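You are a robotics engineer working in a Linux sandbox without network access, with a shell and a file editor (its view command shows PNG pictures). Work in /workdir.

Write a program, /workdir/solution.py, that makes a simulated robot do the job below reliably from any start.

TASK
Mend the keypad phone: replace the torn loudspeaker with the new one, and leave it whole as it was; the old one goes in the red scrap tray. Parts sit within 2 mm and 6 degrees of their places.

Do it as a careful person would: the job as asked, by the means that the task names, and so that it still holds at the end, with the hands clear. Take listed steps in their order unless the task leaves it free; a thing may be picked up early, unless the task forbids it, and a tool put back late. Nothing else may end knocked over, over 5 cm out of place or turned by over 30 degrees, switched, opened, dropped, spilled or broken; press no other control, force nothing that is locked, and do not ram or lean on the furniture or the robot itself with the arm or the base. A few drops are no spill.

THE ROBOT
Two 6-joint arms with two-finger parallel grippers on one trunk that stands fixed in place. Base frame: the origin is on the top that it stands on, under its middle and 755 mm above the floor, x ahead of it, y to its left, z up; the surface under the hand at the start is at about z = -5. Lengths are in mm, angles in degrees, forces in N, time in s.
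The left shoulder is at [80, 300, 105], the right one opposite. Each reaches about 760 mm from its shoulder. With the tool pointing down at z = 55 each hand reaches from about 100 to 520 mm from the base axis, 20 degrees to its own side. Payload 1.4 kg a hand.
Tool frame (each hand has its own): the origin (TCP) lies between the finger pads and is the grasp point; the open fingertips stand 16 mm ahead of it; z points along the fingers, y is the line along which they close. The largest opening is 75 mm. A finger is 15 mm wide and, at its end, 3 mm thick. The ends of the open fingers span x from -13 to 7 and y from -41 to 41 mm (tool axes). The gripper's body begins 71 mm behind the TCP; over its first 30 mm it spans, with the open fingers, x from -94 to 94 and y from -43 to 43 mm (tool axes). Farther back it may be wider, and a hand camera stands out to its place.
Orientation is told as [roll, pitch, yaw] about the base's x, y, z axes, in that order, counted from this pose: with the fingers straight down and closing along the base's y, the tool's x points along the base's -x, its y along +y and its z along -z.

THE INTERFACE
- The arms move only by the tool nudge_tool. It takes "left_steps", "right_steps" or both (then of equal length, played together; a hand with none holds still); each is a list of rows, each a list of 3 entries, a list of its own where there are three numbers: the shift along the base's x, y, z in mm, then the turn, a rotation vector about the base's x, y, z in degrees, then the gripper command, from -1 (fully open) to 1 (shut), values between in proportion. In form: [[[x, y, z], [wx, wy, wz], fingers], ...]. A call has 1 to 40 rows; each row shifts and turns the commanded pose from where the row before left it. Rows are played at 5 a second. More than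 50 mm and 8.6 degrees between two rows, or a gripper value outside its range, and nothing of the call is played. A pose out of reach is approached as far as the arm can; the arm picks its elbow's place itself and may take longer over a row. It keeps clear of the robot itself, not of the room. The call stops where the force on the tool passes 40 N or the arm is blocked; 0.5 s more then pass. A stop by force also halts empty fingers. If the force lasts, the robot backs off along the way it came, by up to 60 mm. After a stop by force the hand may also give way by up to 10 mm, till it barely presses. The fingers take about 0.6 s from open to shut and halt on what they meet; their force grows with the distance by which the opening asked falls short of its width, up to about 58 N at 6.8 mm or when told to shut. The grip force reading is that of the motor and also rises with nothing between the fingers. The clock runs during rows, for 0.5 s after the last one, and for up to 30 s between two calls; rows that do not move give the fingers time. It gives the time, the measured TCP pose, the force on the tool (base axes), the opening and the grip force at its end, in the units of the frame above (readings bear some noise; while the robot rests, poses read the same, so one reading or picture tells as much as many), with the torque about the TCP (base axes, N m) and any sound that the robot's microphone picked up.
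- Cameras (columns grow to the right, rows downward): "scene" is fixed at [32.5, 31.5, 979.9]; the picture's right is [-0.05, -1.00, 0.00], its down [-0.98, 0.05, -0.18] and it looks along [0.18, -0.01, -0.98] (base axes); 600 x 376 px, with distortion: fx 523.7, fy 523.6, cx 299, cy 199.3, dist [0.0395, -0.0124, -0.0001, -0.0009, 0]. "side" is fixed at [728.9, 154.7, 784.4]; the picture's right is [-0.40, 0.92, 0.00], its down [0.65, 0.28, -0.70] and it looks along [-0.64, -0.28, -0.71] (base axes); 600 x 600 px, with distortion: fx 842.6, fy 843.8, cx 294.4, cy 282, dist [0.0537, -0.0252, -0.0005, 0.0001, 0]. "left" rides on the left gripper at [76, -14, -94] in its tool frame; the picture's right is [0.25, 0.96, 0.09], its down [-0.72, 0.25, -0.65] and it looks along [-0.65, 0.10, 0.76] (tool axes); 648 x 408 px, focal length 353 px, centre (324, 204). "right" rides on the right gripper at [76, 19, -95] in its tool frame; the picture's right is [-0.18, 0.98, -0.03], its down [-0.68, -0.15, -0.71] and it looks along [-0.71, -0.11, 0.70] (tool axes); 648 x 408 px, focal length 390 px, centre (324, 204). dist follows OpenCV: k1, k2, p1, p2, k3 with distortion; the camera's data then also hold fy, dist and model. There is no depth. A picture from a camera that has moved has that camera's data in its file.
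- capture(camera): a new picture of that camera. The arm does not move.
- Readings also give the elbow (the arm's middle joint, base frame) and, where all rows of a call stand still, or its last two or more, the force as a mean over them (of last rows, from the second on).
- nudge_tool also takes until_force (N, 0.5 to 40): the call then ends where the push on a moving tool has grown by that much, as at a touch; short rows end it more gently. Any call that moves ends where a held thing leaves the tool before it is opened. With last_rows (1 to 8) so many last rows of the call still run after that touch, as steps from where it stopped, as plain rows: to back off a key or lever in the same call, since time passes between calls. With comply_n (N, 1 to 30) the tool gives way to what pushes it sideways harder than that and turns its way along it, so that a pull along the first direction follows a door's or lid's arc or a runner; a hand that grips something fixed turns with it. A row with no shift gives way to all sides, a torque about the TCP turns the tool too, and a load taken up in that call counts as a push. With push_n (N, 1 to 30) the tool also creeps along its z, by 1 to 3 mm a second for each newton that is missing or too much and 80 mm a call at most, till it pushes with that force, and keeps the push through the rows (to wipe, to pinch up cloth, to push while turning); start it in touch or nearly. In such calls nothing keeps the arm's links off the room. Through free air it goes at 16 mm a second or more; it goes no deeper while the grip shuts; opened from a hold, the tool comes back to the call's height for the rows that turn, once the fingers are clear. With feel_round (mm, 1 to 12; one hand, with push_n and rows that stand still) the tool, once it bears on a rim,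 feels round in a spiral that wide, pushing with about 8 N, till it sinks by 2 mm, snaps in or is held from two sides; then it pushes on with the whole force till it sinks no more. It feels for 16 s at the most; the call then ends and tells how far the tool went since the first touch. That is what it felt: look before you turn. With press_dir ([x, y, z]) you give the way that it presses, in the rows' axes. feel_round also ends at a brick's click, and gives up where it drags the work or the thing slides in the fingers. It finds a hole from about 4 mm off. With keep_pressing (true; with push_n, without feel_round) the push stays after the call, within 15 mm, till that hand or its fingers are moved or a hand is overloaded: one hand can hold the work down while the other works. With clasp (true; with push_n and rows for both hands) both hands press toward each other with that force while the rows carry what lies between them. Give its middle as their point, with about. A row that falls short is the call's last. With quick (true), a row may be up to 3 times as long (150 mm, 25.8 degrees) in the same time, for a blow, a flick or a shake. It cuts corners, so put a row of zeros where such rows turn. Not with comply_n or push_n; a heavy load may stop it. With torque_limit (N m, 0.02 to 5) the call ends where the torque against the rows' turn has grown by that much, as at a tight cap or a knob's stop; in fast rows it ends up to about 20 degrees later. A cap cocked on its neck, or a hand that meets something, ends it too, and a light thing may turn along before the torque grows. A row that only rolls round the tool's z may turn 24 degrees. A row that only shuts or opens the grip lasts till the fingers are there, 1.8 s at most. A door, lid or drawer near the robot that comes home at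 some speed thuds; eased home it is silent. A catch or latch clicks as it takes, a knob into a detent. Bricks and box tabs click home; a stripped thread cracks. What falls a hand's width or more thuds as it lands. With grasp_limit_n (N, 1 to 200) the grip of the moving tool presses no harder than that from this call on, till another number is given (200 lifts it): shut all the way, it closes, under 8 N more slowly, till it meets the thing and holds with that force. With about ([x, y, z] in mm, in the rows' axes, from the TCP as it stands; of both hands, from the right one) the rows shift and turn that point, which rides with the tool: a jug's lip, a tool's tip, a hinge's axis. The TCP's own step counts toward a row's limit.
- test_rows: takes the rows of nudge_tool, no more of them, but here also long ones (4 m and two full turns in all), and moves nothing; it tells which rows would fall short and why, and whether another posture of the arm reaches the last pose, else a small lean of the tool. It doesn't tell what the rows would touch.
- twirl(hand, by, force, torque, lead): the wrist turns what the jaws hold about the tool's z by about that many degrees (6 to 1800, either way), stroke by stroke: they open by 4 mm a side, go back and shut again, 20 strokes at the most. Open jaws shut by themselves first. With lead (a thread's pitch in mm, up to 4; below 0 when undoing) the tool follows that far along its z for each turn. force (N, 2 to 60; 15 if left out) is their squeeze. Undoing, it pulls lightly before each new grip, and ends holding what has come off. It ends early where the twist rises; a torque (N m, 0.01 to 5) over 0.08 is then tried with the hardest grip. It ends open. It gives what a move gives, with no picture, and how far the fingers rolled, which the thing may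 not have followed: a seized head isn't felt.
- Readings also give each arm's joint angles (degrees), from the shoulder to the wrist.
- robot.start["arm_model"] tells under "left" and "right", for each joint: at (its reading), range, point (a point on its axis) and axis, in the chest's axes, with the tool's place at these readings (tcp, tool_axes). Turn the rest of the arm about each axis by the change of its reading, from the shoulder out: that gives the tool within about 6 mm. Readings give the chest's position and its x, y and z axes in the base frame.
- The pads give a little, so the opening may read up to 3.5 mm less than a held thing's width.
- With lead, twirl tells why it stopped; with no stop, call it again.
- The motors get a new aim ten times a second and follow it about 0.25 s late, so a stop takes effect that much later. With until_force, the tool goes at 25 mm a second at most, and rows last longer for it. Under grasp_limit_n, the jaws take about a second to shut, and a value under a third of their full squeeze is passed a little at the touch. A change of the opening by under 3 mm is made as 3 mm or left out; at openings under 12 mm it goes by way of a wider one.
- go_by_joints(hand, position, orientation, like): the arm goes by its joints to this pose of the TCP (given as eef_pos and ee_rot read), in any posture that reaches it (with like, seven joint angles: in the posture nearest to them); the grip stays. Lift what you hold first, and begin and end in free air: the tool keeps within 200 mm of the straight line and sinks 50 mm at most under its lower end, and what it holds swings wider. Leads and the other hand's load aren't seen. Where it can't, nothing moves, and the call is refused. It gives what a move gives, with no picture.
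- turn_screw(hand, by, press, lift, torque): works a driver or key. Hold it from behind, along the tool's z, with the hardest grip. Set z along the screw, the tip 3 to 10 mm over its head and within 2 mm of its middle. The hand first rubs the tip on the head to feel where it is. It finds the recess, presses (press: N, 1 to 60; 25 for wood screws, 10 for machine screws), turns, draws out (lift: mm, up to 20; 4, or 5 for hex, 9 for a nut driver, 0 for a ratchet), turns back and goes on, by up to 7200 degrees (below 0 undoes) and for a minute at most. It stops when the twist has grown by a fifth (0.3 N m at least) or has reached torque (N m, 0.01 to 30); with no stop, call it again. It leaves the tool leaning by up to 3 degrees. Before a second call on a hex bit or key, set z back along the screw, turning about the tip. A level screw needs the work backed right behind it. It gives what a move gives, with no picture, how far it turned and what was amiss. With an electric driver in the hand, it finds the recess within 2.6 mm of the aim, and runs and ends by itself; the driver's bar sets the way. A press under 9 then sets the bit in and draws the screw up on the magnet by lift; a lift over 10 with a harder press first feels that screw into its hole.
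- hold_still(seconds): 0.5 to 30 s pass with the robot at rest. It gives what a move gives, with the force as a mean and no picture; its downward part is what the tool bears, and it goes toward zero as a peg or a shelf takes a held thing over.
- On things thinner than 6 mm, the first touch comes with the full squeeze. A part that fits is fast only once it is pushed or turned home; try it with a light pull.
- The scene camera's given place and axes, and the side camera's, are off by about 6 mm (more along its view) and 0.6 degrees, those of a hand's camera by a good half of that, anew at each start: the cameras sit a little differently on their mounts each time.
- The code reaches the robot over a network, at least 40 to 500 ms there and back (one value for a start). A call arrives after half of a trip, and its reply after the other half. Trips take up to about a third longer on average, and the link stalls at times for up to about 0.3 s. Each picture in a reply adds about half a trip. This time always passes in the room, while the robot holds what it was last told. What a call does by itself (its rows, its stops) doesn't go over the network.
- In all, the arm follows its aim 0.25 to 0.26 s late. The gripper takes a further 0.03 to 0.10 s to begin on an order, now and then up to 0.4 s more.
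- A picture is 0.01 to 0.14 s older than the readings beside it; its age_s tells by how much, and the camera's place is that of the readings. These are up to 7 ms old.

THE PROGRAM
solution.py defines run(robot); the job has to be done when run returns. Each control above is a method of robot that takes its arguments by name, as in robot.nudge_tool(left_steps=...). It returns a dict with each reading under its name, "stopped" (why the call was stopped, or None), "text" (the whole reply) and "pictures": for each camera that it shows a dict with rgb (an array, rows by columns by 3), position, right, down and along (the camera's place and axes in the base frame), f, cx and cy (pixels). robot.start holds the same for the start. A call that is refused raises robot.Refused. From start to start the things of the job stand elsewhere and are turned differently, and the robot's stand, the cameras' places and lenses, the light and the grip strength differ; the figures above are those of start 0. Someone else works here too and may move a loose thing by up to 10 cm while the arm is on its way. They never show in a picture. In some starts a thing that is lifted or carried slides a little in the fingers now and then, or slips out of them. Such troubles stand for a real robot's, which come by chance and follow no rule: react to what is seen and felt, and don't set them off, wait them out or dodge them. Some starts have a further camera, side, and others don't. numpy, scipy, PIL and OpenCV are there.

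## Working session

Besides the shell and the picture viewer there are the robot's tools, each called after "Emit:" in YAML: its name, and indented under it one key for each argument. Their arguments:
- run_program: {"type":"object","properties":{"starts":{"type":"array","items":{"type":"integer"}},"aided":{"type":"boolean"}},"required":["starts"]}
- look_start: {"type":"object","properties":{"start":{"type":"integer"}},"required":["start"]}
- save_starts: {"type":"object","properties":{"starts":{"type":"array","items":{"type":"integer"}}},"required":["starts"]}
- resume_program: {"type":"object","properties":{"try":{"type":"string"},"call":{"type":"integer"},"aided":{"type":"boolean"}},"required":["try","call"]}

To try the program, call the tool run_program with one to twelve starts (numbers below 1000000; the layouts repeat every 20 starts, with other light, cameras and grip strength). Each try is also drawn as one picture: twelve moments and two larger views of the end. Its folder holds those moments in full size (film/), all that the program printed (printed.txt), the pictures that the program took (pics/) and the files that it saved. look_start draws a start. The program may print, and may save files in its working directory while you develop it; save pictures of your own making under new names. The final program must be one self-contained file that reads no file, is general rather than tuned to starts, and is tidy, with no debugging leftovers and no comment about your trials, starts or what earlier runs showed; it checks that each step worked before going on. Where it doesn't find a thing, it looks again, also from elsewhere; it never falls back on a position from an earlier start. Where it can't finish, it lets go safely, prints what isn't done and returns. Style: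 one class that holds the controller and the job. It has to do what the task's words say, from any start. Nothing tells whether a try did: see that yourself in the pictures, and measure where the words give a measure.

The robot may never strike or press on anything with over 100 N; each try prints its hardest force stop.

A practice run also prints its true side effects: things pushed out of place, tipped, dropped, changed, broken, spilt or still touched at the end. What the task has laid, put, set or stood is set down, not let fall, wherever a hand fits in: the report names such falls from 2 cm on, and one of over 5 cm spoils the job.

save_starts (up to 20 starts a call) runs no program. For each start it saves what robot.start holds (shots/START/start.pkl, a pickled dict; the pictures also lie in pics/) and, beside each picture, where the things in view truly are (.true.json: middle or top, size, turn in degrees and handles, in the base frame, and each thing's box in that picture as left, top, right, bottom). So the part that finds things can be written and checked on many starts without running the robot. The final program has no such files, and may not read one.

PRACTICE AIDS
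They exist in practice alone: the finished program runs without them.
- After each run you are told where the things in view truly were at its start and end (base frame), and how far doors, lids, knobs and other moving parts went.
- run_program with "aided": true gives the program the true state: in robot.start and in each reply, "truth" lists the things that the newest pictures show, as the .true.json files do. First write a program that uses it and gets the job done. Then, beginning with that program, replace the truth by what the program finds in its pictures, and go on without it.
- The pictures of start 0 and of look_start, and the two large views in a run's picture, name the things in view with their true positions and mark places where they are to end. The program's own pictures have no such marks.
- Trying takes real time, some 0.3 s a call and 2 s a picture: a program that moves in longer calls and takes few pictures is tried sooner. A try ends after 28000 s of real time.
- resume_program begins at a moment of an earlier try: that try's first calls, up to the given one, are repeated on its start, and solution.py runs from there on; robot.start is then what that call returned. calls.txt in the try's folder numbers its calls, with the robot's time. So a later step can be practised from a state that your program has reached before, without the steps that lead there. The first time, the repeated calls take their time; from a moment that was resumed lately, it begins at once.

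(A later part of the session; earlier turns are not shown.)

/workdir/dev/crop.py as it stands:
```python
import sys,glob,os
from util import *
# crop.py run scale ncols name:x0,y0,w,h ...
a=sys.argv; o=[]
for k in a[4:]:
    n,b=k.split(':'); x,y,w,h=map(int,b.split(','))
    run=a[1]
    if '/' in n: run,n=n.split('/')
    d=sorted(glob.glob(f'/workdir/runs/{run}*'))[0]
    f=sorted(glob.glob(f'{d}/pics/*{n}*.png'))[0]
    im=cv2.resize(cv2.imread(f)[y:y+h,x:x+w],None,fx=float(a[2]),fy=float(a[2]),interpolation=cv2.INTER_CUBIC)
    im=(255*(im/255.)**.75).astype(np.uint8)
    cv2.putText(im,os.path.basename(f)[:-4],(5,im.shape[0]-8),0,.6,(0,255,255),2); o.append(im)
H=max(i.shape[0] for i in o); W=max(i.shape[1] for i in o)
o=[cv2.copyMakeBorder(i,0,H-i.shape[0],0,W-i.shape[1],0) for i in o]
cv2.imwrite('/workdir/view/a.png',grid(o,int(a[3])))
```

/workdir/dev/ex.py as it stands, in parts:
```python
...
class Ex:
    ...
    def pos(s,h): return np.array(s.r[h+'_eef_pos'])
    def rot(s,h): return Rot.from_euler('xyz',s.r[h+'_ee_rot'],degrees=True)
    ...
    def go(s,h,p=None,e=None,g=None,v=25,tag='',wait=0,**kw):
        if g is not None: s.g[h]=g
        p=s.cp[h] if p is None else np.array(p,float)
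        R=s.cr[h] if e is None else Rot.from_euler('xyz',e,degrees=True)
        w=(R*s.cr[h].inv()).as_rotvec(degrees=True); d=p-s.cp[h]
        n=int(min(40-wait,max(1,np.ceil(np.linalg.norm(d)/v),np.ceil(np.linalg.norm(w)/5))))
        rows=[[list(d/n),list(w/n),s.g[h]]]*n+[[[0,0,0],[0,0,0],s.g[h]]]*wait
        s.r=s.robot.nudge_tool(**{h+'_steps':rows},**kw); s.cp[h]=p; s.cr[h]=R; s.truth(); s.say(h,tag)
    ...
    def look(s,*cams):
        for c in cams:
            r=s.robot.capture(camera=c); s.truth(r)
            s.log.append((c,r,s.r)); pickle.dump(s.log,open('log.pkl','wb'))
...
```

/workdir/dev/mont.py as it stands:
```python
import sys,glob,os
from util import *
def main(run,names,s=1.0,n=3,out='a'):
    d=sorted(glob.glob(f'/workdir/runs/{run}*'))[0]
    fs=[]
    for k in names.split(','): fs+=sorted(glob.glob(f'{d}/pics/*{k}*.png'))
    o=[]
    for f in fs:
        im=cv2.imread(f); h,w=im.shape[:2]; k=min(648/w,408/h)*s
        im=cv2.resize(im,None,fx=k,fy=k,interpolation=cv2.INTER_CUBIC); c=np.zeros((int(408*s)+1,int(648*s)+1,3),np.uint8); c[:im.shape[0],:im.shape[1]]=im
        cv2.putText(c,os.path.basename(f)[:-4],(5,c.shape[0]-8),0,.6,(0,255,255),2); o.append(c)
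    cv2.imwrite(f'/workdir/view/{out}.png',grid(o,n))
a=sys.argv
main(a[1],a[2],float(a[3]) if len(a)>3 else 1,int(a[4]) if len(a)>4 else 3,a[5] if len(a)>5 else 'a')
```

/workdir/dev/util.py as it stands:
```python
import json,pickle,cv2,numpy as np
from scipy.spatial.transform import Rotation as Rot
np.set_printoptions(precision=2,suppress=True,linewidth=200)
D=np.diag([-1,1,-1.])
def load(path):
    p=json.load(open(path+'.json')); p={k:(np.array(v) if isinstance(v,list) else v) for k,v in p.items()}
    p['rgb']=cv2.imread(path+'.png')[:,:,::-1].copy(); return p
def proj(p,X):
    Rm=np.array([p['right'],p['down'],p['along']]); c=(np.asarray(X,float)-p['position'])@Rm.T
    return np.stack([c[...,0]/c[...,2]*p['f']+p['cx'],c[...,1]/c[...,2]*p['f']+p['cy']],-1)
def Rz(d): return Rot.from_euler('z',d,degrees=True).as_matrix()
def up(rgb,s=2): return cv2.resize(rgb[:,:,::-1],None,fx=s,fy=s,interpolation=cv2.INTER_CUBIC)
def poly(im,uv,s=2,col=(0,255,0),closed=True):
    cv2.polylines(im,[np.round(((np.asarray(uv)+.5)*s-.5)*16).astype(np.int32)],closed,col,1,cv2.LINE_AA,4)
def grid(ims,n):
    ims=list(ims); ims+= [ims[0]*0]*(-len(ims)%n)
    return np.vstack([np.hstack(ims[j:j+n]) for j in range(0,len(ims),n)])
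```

```bash
cd /workdir; cat runs/008_start0/out.txt; ls runs/008_start0/pics/*.png | xargs -n1 basename | tr '\n' ' '; python3 dev/mont.py 008 _right 0.75 4
```

```text
 t 104.2 cmd [257.8 279.1 141.2] at [259.2, 280.5, 139.7] [0.0, -0.3, -3.9] F [-3.0, -1.2, -2.1] gap 49.9 26.1 None []
 t 105.4 cmd [286. -47.  67.] at [283.8, -46.9, 66.3] [0.3, -15.7, 86.2] F [-3.3, -4.2, -1.7] gap 74.9 0.1 None []
 t 109.9 cmd [246. -42.  82.] at [246.7, -39.0, 80.9] [0.4, -0.5, -3.7] F [3.4, 4.3, -0.3] gap 74.9 0.0 None []
 t 111.0 cmd [276. -42.  57.] at [273.7, -42.6, 58.1] [0.3, -0.5, -4.2] F [-6.0, -4.9, -1.9] gap 74.9 0.1 None []
 t 113.0 cmd [286. -42.  57.] at [284.2, -41.3, 56.2] [0.2, 27.6, -4.1] F [5.4, 5.4, 0.8] gap 74.9 0.1 None []
 t 115.1 cmd [ 205. -163.   90.] at [204.2, -162.3, 87.7] [0.7, -1.6, -4.2] F [4.6, 3.7, 2.0] gap 74.9 0.0 None []
 t 116.4 cmd [ 200. -163.   35.] at [198.7, -162.4, 35.7] [0.7, -1.8, -4.2] F [-2.8, -1.3, 1.3] gap 74.9 0.1 None []
 t 118.1 cmd [ 180. -163.   40.] at [178.6, -161.7, 39.1] [0.3, -21.6, -3.8] F [2.6, 1.9, 1.8] gap 74.9 0.2 None []
 t 119.7 cmd [ 205. -163.   90.] at [203.2, -161.3, 86.2] [0.5, -2.1, -4.3] F [-3.3, -2.2, -2.4] gap 74.9 0.1 None []
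 t 121.6 cmd [278. -42.  70.] at [276.9, -40.1, 66.1] [0.7, -1.9, -4.2] F [2.5, 2.2, 0.3] gap 39.0 0.0 None []
 t 124.2 cmd [278. -42.  41.] at [276.6, -39.6, 42.2] [0.7, -2.1, -4.2] F [-0.4, 0.1, 1.5] gap 34.7 0.0 None []
 t 127.3 cmd [278. -42.  41.] at [275.9, -40.4, 40.3] [0.3, -2.1, -4.1] F [0.8, 0.6, 0.4] gap 21.4 9.6 None []
 t 128.6 cmd [278. -42.  44.] at [275.9, -41.4, 40.5] [0.2, -2.0, -4.2] F [-1.2, -1.2, -1.0] gap 21.4 9.3 None []
[[277.0, -42.0, 27.0], [257.0, -40.0, 21.0]]
 t 129.9 cmd [278. -42.  47.] at [275.8, -41.4, 42.5] [0.1, -1.9, -4.2] F [-0.2, -0.9, -0.9] gap 21.4 8.8 None []
[[277.0, -42.0, 28.0], [257.0, -40.0, 21.0]]
 t 131.0 cmd [278. -42.  50.] at [276.1, -41.3, 45.2] [0.1, -1.9, -4.2] F [-0.3, 1.4, -1.8] gap 21.4 8.7 None []
[[277.0, -42.0, 31.0], [257.0, -40.0, 21.0]]
 t 132.2 cmd [278. -42.  53.] at [275.6, -41.7, 47.5] [0.0, -1.8, -4.1] F [0.2, 0.5, -1.3] gap 21.4 9.1 None []
[[277.0, -42.0, 33.0], [257.0, -40.0, 21.0]]
 t 133.4 cmd [278. -42.  56.] at [276.6, -40.6, 52.4] [0.1, -1.9, -4.1] F [0.7, 1.5, -0.7] gap 21.4 9.7 None []
[[278.0, -41.0, 38.0], [257.0, -40.0, 21.0]]
 t 134.6 cmd [278. -42.  86.] at [276.1, -41.5, 82.1] [0.0, -1.8, -4.2] F [-0.2, 1.3, -0.9] gap 21.4 8.8 None []
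 t 137.0 cmd [ 301. -170.   80.] at [300.2, -169.6, 76.6] [0.0, -2.0, -4.3] F [2.0, 1.3, 1.7] gap 21.4 9.0 None []
 t 140.0 cmd [ 301. -170.   24.] at [300.2, -168.9, 24.1] [0.3, -2.5, -4.2] F [-1.5, -0.4, 1.0] gap 21.4 9.5 None []
    {'name': 'torn loudspeaker', 'centre': [301.0, -169.0, 11.0], 'size': [22.0, 22.0, 7.0], 'yaw': -94.0, 'tilt': 1, 'foot_top_z': [8.0, 15.0]}
 t 141.5 cmd [ 301. -170.   24.] at [299.5, -169.0, 22.9] [0.1, -2.3, -4.1] F [-0.3, -0.6, 0.3] gap 33.5 0.1 None []
 t 142.6 cmd [ 301. -170.   84.] at [300.4, -170.0, 80.7] [-0.2, -1.7, -4.3] F [-2.6, 0.3, -2.7] gap 33.5 0.1 None []
 t 144.5 cmd [276. -42.  72.] at [274.1, -39.5, 71.6] [0.8, -1.7, -4.3] F [-3.2, -3.4, -1.6] gap 74.9 0.1 None []
 t 145.3 cmd [276. -42.  54.] at [274.3, -39.0, 56.1] [0.8, -1.8, -4.2] F [1.2, 0.9, 1.8] gap 74.9 0.1 None []
 t 147.4 cmd [286. -42.  57.] at [283.7, -41.3, 56.2] [0.4, 27.9, -4.0] F [-7.2, -3.5, -0.4] gap 74.9 0.1 None []
 t 152.1 cmd [286. -47.  67.] at [286.2, -44.1, 64.1] [0.6, -16.6, 85.4] F [3.5, 3.8, 0.6] gap 74.9 0.0 None []
    {'name': 'new loudspeaker', 'centre': [205.0, -163.0, 11.0], 'size': [22.0, 22.0, 7.0], 'yaw': -94.0, 'tilt': 0, 'foot_top_z': [8.0, 15.0]}
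    {'name': 'phone battery', 'centre': [232.0, -38.0, 27.0], 'size': [37.0, 52.0, 7.0], 'yaw': -94.0, 'tilt': 0, 'foot_top_z': [23.0, 31.0]}
    {'name': 'phone body', 'centre': [257.0, -40.0, 21.0], 'size': [50.0, 116.0, 14.0], 'yaw': -94.0, 'tilt': 0, 'foot_top_z': [14.0, 28.0]}
    {'name': 'speaker shield', 'centre': [332.0, 38.0, 5.0], 'size': [41.0, 47.0, 9.0], 'yaw': -95.0, 'tilt': 0, 'foot_top_z': [1.0, 10.0]}
    {'name': 'back cover', 'centre': [260.0, 279.0, 124.0], 'size': [50.0, 116.0, 14.0], 'yaw': -95.0, 'tilt': 1, 'foot_top_z': [116.0, 132.0]}
    {'name': 'torn loudspeaker', 'centre': [301.0, -169.0, 8.0], 'size': [22.0, 22.0, 7.0], 'yaw': -94.0, 'tilt': 0, 'foot_top_z': [5.0, 11.0]}
107_right.png 110_right.png 113_right.png 115_right.png 117_right.png 119_right.png 122_right.png 124_right.png 127_right.png 130_right.png 132_right.png 140_right.png 144_right.png 147_right.png 150_right.png 153_right.png 155_right.png 
```

View /workdir/view/a.png

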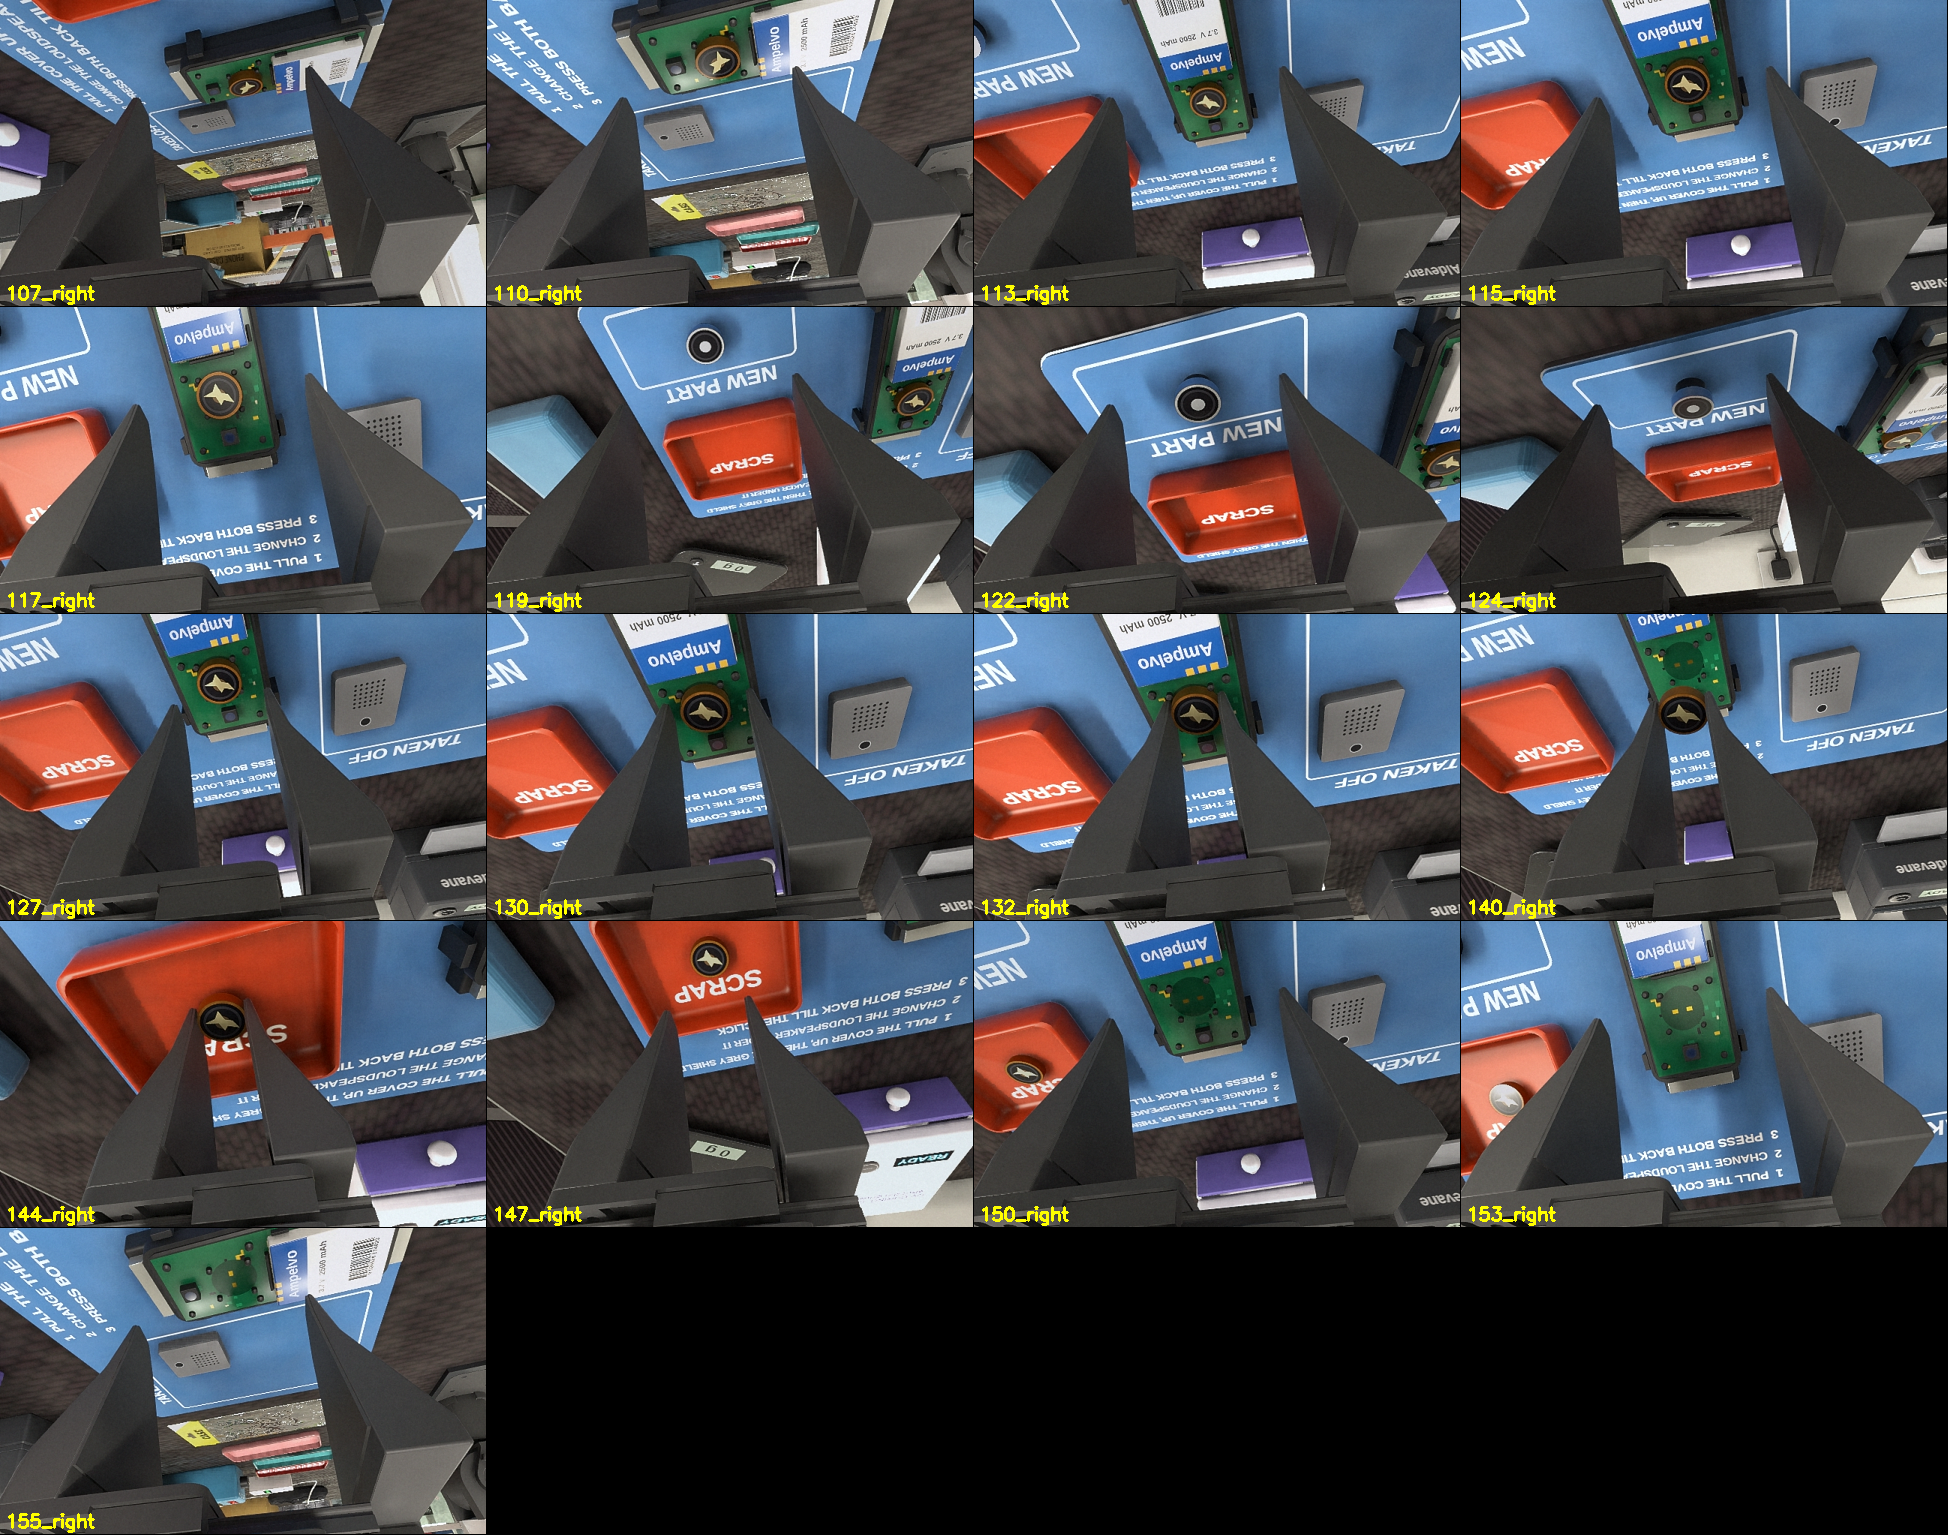

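```bash
cd /workdir; python3 dev/crop.py 008 3.5 3 150:215,30,170,160 153:210,60,170,180 155:165,0,170,140 110:165,10,170,130 122:220,70,170,120 124:220,70,170,120
```

```text
(no output)
```

View /workdir/view/a.png

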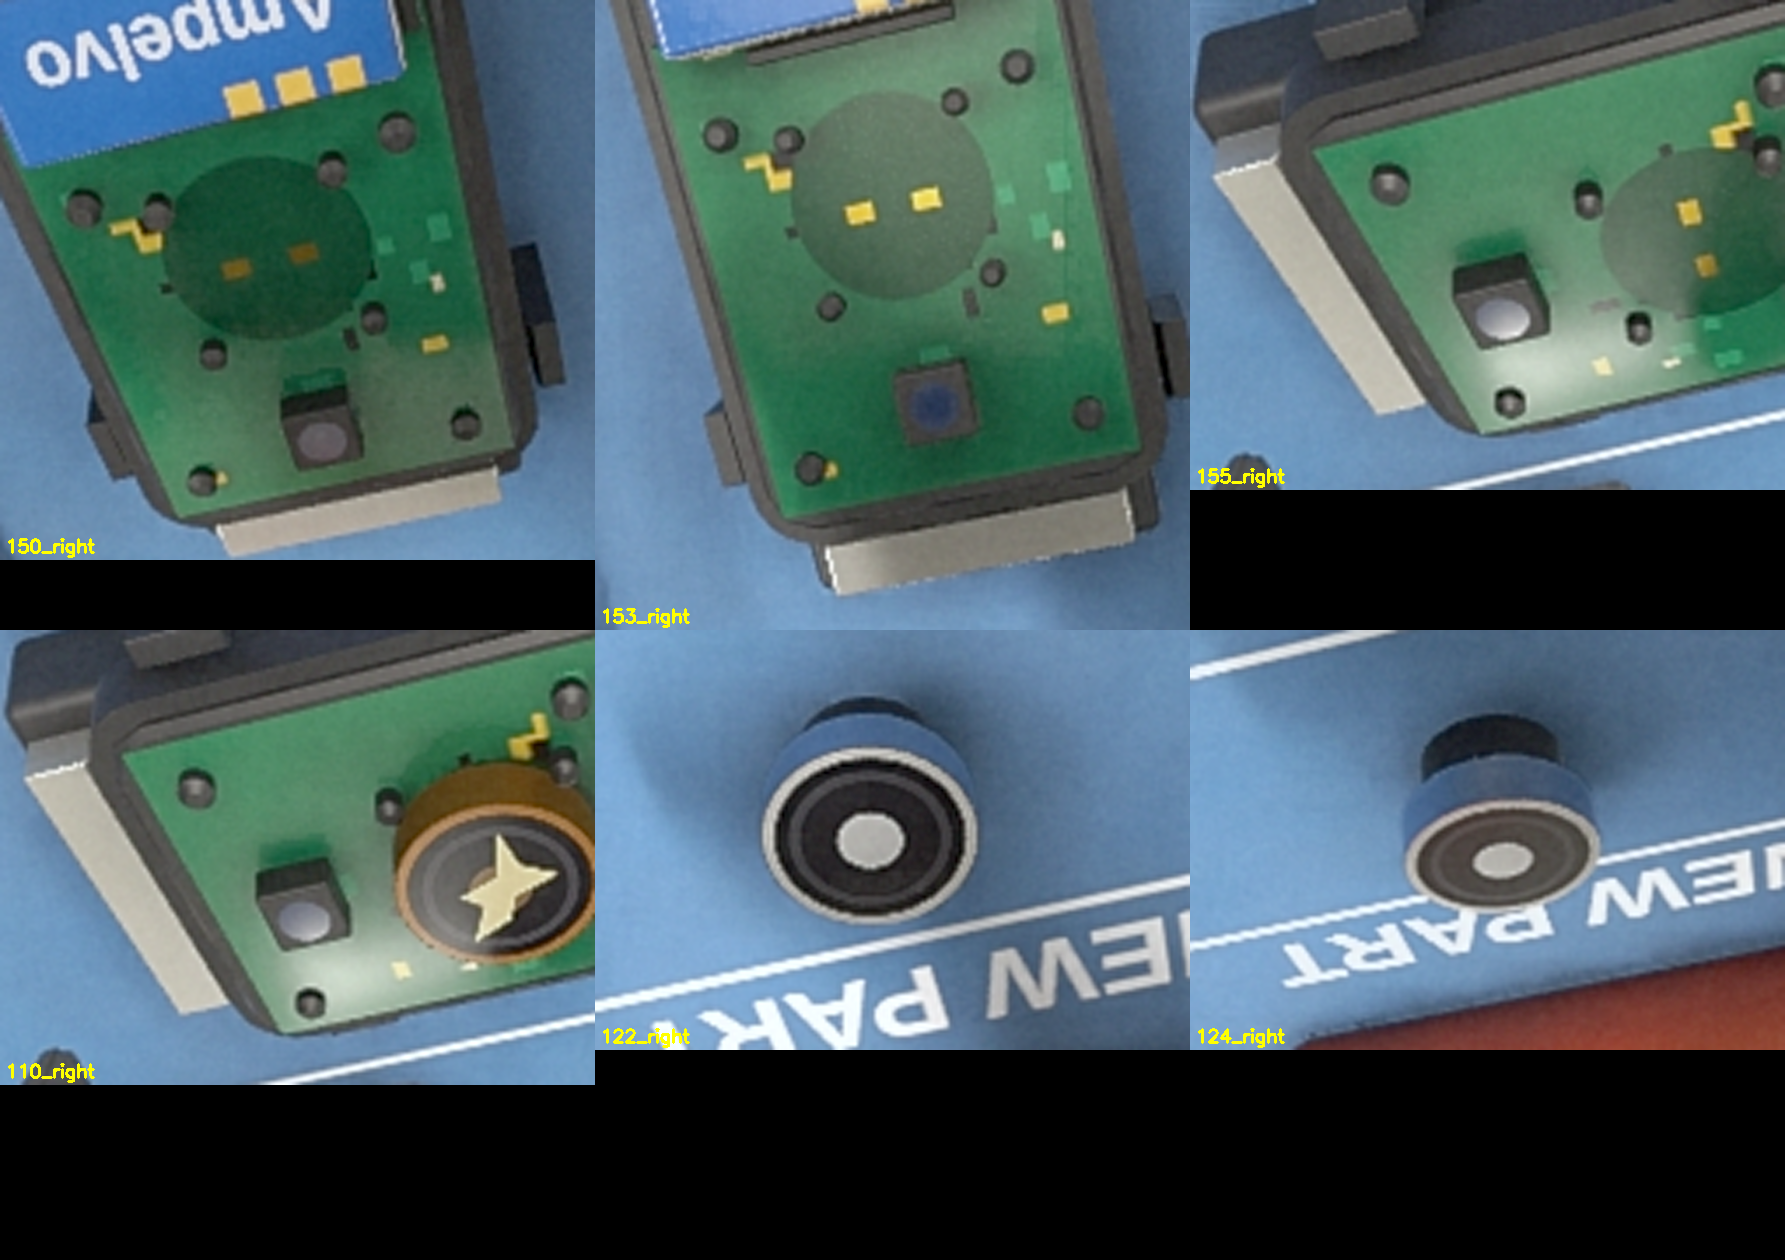

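```bash
cd /workdir
cd dev; python3 -c "
from util import *
def projd(p,X):
    Rm=np.array([p['right'],p['down'],p['along']]); c=(np.asarray(X,float)-p['position'])@Rm.T
    x,y=c[...,0]/c[...,2],c[...,1]/c[...,2]; r2=x*x+y*y; k=p.get('dist',np.zeros(5)); d=1+k[0]*r2+k[1]*r2*r2
    return np.stack([x*d*p['f']+p['cx'],y*d*p['f']+p['cy']],-1)
o=[]
for path in ('../shots/0/pics/000_side','../runs/003_start0/pics/002_left'):
  p=load(path); s=.935
  y,x=np.meshgrid(np.arange(230,-230,-.5),np.arange(190,-100,-.5))
  X=np.stack([x,y,0*x],-1)*s@Rz(-4).T+[257,-40,.6]
  uv=projd(p,X).astype(np.float32); im=cv2.remap(p['rgb'][:,:,::-1].copy(),uv,None,cv2.INTER_CUBIC)
  for v in range(-200,201,50):
    cv2.line(im,((230-v)*2,0),((230-v)*2,600),(0,255,255),1); cv2.line(im,(0,(190-v)*2),(920,(190-v)*2),(0,255,255),1)
  o.append(im)
cv2.imwrite('../view/a.png',grid(o,2))
"
```

```text
(no output)
```

View /workdir/view/a.png

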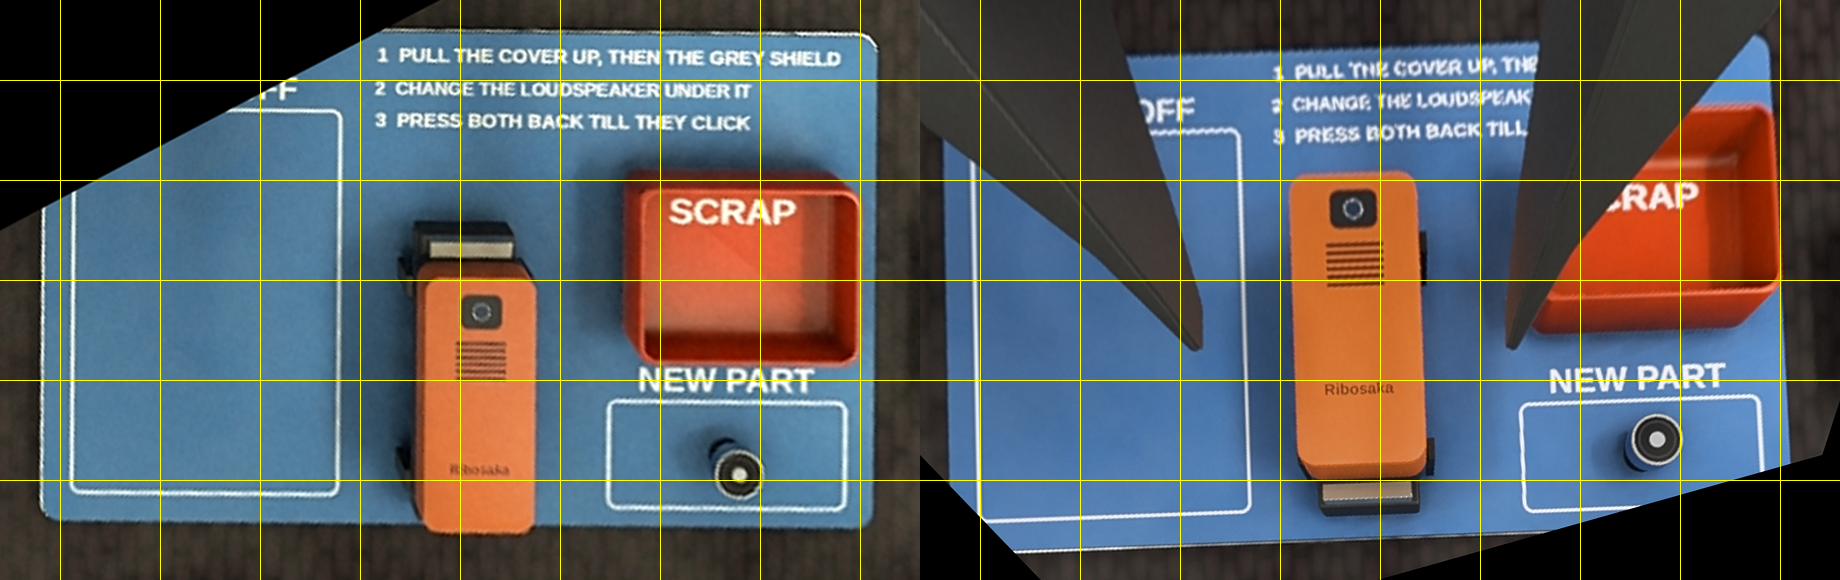

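```bash
cd /workdir; cat > dev/kin.py <<'EOF'
from util import *
J=[0,1,3,4,5,6]
class Kin:
    def __init__(s,m,chest):
        s.at=np.array(m['at'])[J]; s.P=np.array(m['point'])[J]+chest; A=np.array(m['axis'])[J]; s.A=A/np.linalg.norm(A,axis=1)[:,None]
        s.tcp=np.array(m['tcp'])+chest; s.R=Rot.from_matrix(np.array(m['tool_axes']).T@D).as_matrix()
    def fk(s,q):
        R=np.eye(3); t=np.zeros(3); ax=[];pt=[]
        for a,p,d in zip(s.A,s.P,np.radians(q-s.at)):
            ax.append(R@a); pt.append(R@p+t); r=Rot.from_rotvec(a*d).as_matrix(); t=R@(p-r@p)+t; R=R@r
        x=R@s.tcp+t; ax=np.array(ax)
        return x,R@s.R,np.vstack([np.cross(ax,x-np.array(pt)).T*np.pi/180,ax.T])
    def ik(s,p,R,q):
        q=np.array(q,float)
        for i in range(6):
            x,r,Jm=s.fk(q); q=q+np.linalg.solve(Jm,np.r_[p-x,Rot.from_matrix(R@r.T).as_rotvec(degrees=True)])
        return q
EOF
cat > solution.py <<'EOF'
import sys; sys.path.insert(0,'/workdir/dev')
from ex import *
from kin import *
def run(robot):
    sys.stdout=open('out.txt','w',buffering=1)
    e=Ex(robot); h='right'
    K=Kin(robot.start['arm_model'][h],robot.start['chest position'])
    c=np.array(e.T['back cover']['centre']); yaw=e.T['back cover']['yaw']+90
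    e.go(h,c+[20,0,90],[0,0,yaw]); e.go(h,c+[20,0,55],wait=3)
    q0=K.ik(e.cp[h],e.cr[h].as_matrix(),np.array(e.r[h+'_joint angles'])[J]); L=[]
    def goq(q,tag,wait=1):
        p,R,_=K.fk(q); e.go(h,p,Rot.from_matrix(R).as_euler('xyz',degrees=True),wait=wait)
        qj=np.array(e.r[h+'_joint angles'])[J]
        L.append((tag,q-q0,K.ik(e.pos(h),e.rot(h).as_matrix(),qj)-q0,qj-q0,e.pos(h)-p))
    for j in range(6):
        st=[.15,.15,.15,.25,.25,.25][j]
        for k in list(range(1,7))+list(range(5,-7,-1))+list(range(-5,1)):
            goq(q0+np.eye(6)[j]*k*st,j)
    for k in range(5): goq(q0,9,wait=10)
    pickle.dump((q0,K.fk(q0)[2],L),open('L.pkl','wb'))
EOF
```

```text
(no output)
```

Emit:
run_program:
  starts: [1]
  aided: true

```text
start 1: the program ran to its end; ended at 204 s after 151 calls; force stops 0; side effects: none; picture: runs/009_start1/film.png
truly, at the start (base frame, mm): new loudspeaker middle [231.0, -162.0, 13.0], turned -87.0 degrees; phone body middle [267.0, -34.0, 22.0], turned -87.0 degrees; back cover middle [267.0, -34.0, 30.0], turned -87.0 degrees; red scrap tray top [327.0, -157.0, 6.0], turned -87.0 degrees; sponge middle [299.0, -281.0, 13.0]; empty yellow-topped sleeve middle [293.0, 274.0, -2.0]; scrap tray middle [327.0, -157.0, 13.0], turned -87.0 degrees; parcel scale tare button middle [544.0, -226.0, 15.0], slid to -0.0 (shut 0.0, open 2.0); bare phone case middle [276.0, 395.0, 2.0], turned -86.0 degrees; print key middle [556.0, 153.0, 79.0], slid to -0.0 (shut 0.0, open 2.0); label printer middle [574.0, 182.0, 37.0], turned -87.0 degrees; sealer time dial middle [369.0, 523.0, 30.0], turned to -45.0 degrees (shut -45.0, open 45.0); label printer lid middle [623.0, 184.0, 83.0], turned to -0.0 degrees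 (shut 0.0, open 105.0); bare phone case middle [251.0, 490.0, 2.0], turned -88.0 degrees; sealer arm middle [526.0, 530.0, 148.0], turned to -20.0 degrees (shut -20.0, open 0.0); heat sealer middle [541.0, 443.0, 54.0], turned -87.0 degrees
truly, at the end (base frame, mm): new loudspeaker middle [231.0, -162.0, 13.0], turned -87.0 degrees; phone body middle [267.0, -34.0, 22.0], turned -87.0 degrees; back cover middle [267.0, -34.0, 30.0], turned -87.0 degrees; red scrap tray top [327.0, -157.0, 6.0], turned -87.0 degrees; repair board middle [306.0, -32.0, 9.0], turned -87.0 degrees; scrap tray middle [327.0, -157.0, 13.0], turned -87.0 degrees; empty yellow-topped sleeve middle [293.0, 274.0, -2.0]; bare phone case middle [276.0, 395.0, 2.0], turned -86.0 degrees; print key middle [556.0, 153.0, 79.0], slid to -0.0 (shut 0.0, open 2.0); label printer middle [574.0, 182.0, 37.0], turned -87.0 degrees; sealer time dial middle [369.0, 523.0, 30.0], turned to -45.0 degrees (shut -45.0, open 45.0); curing lamp start key middle [533.0, -32.0, 59.0], slid to -0.0 (shut 0.0, open 2.0); label printer lid middle [623.0, 184.0, 83.0], turned to -0.0 degrees (shut 0.0, open 105.0); sponge middle [299.0, -281.0, 13.0]; bare phone case middle [251.0, 490.0, 2.0], turned -88.0 degrees; sealer arm middle [526.0, 530.0, 148.0], turned to -20.0 degrees (shut -20.0, open 0.0)
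truly, parts that move: parcel scale tare button slides from 0 (shut) to 2 (open) mm: -0 at the start, -0 to -0 on the way, -0 at the end; print key slides from 0 (shut) to 2 (open) mm: -0 at the start, -0 to -0 on the way, -0 at the end; sealer time dial turns from -45 (shut) to 45 (open) degrees: -45 at the start, -45 to -45 on the way, -45 at the end; label printer lid turns from 0 (shut) to 105 (open) degrees: -0 at the start, -0 to -0 on the way, -0 at the end; sealer arm turns from -20 (shut) to 0 (open) degrees: -20 at the start, -20 to -20 on the way, -20 at the end; curing lamp start key slides from 0 (shut) to 2 (open) mm: -0 at the start, -0 to -0 on the way, -0 at the end
```

```bash
cd /workdir/dev; python3 -c "
from util import *
q0,Jm,L=pickle.load(open('../runs/009_start1/L.pkl','rb'))
print(q0);print(Jm); print(np.mean([l[2]-l[3] for l in L],0),np.std([l[2]-l[3] for l in L],0))
im=np.full((900,1520,3),255,np.uint8)
for j in range(6):
  k=70/[.9,.9,.9,1.5,1.5,1.5][j]
  for idx,col in ((1,(0,0,0)),(2,(0,0,255))):
    pts=np.array([[10+i*10,75+150*j-l[idx][j]*k] for i,l in enumerate(L)]); poly(im,pts,1,col,False)
    for p in pts: cv2.circle(im,(int(p[0]),int(p[1])),2,col,-1)
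cv2.imwrite('../view/a.png',im)
"
```

```text
[44.74 24.6  83.63 71.77 90.   41.74]
[[-4.64 -0.25 -3.22 -2.98  2.04 -0.04]
 [ 3.96 -0.24 -3.19 -2.95 -2.06  0.77]
 [ 0.   -5.73 -3.82  0.57 -0.51  0.  ]
 [ 0.   -0.7  -0.7  -0.7  -0.71 -0.  ]
 [ 0.    0.71  0.71  0.71 -0.7   0.  ]
 [ 1.    0.   -0.    0.    0.   -1.  ]]
[ 0.02  0.   -0.03  0.02 -0.01  0.02] [0.04 0.04 0.07 0.06 0.03 0.04]
```

View /workdir/view/a.png

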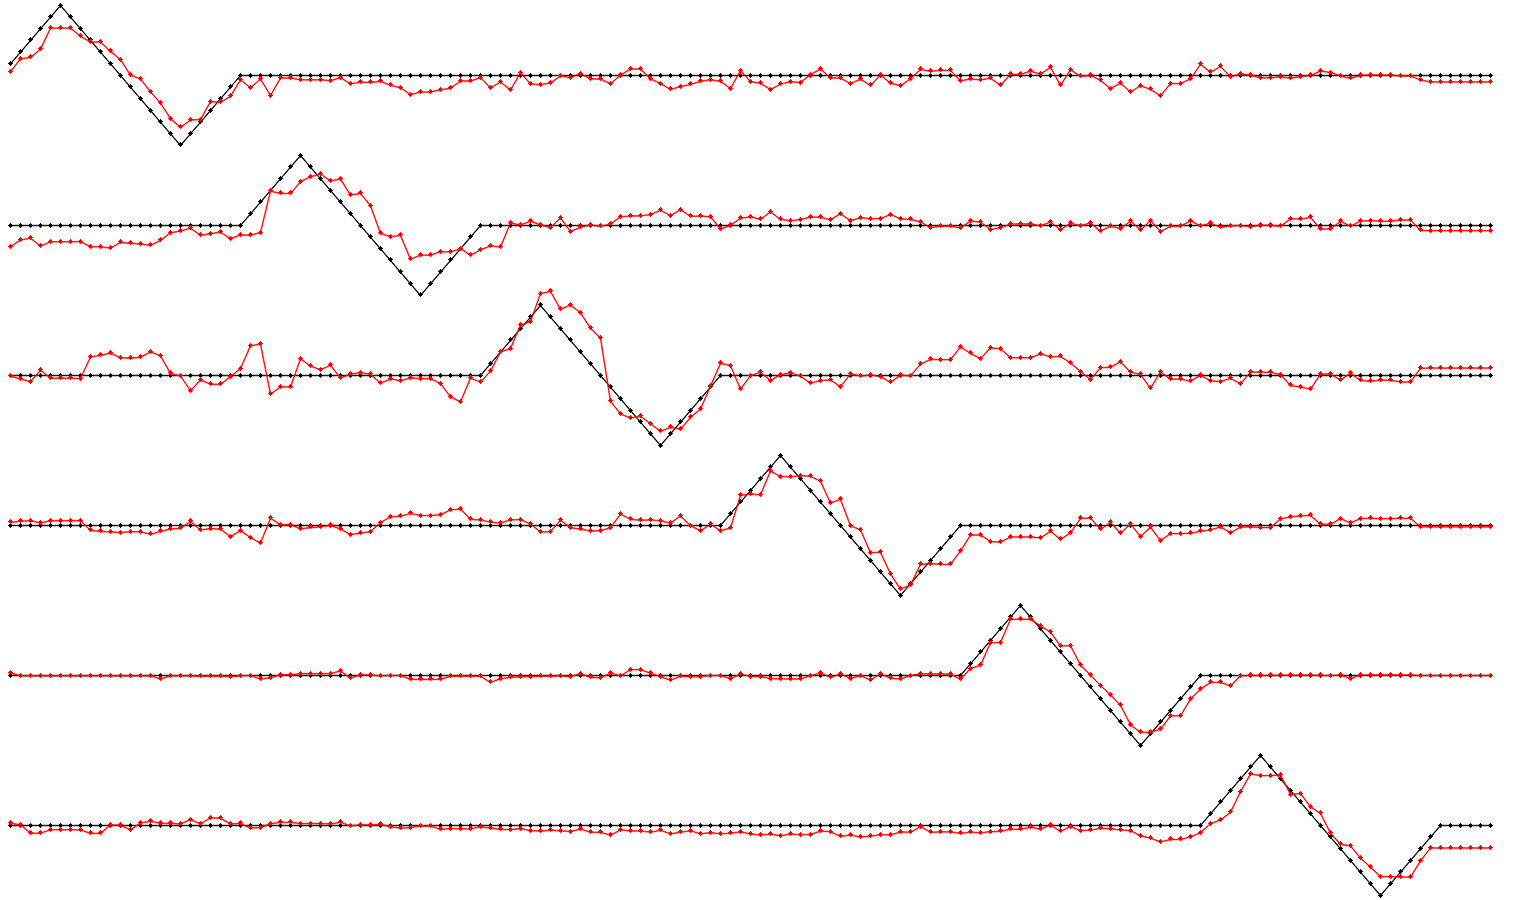

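```bash
cd /workdir
cat > solution.py <<'EOF'
import sys; sys.path.insert(0,'/workdir/dev')
from ex import *
def run(robot):
    sys.stdout=open('out.txt','w',buffering=1)
    e=Ex(robot)
    c=np.array(e.T['back cover']['centre']); yaw=e.T['back cover']['yaw']+90
    for h,sg in (('right',-1),('left',1)):
        home=e.pos(h)
        e.go(h,c+[-45,0,130],[0,15,yaw]); e.look(h)
        e.go(h,c+[-40,50+sg*50,70],[0,0,yaw]); e.look(h)
        e.go(h,c+[-25,0,50],[0,0,yaw]); e.look(h)
        e.go(h,c+[0,0,45],g=.3,wait=3); e.look(h)
        e.go(h,c+[-15,0,45],[0,0,yaw-sg*25],g=1,wait=3); e.look(h)
        if h=='right': e.go(h,home+[-100,0,20],[0,0,0])
EOF
```

```text
(no output)
```

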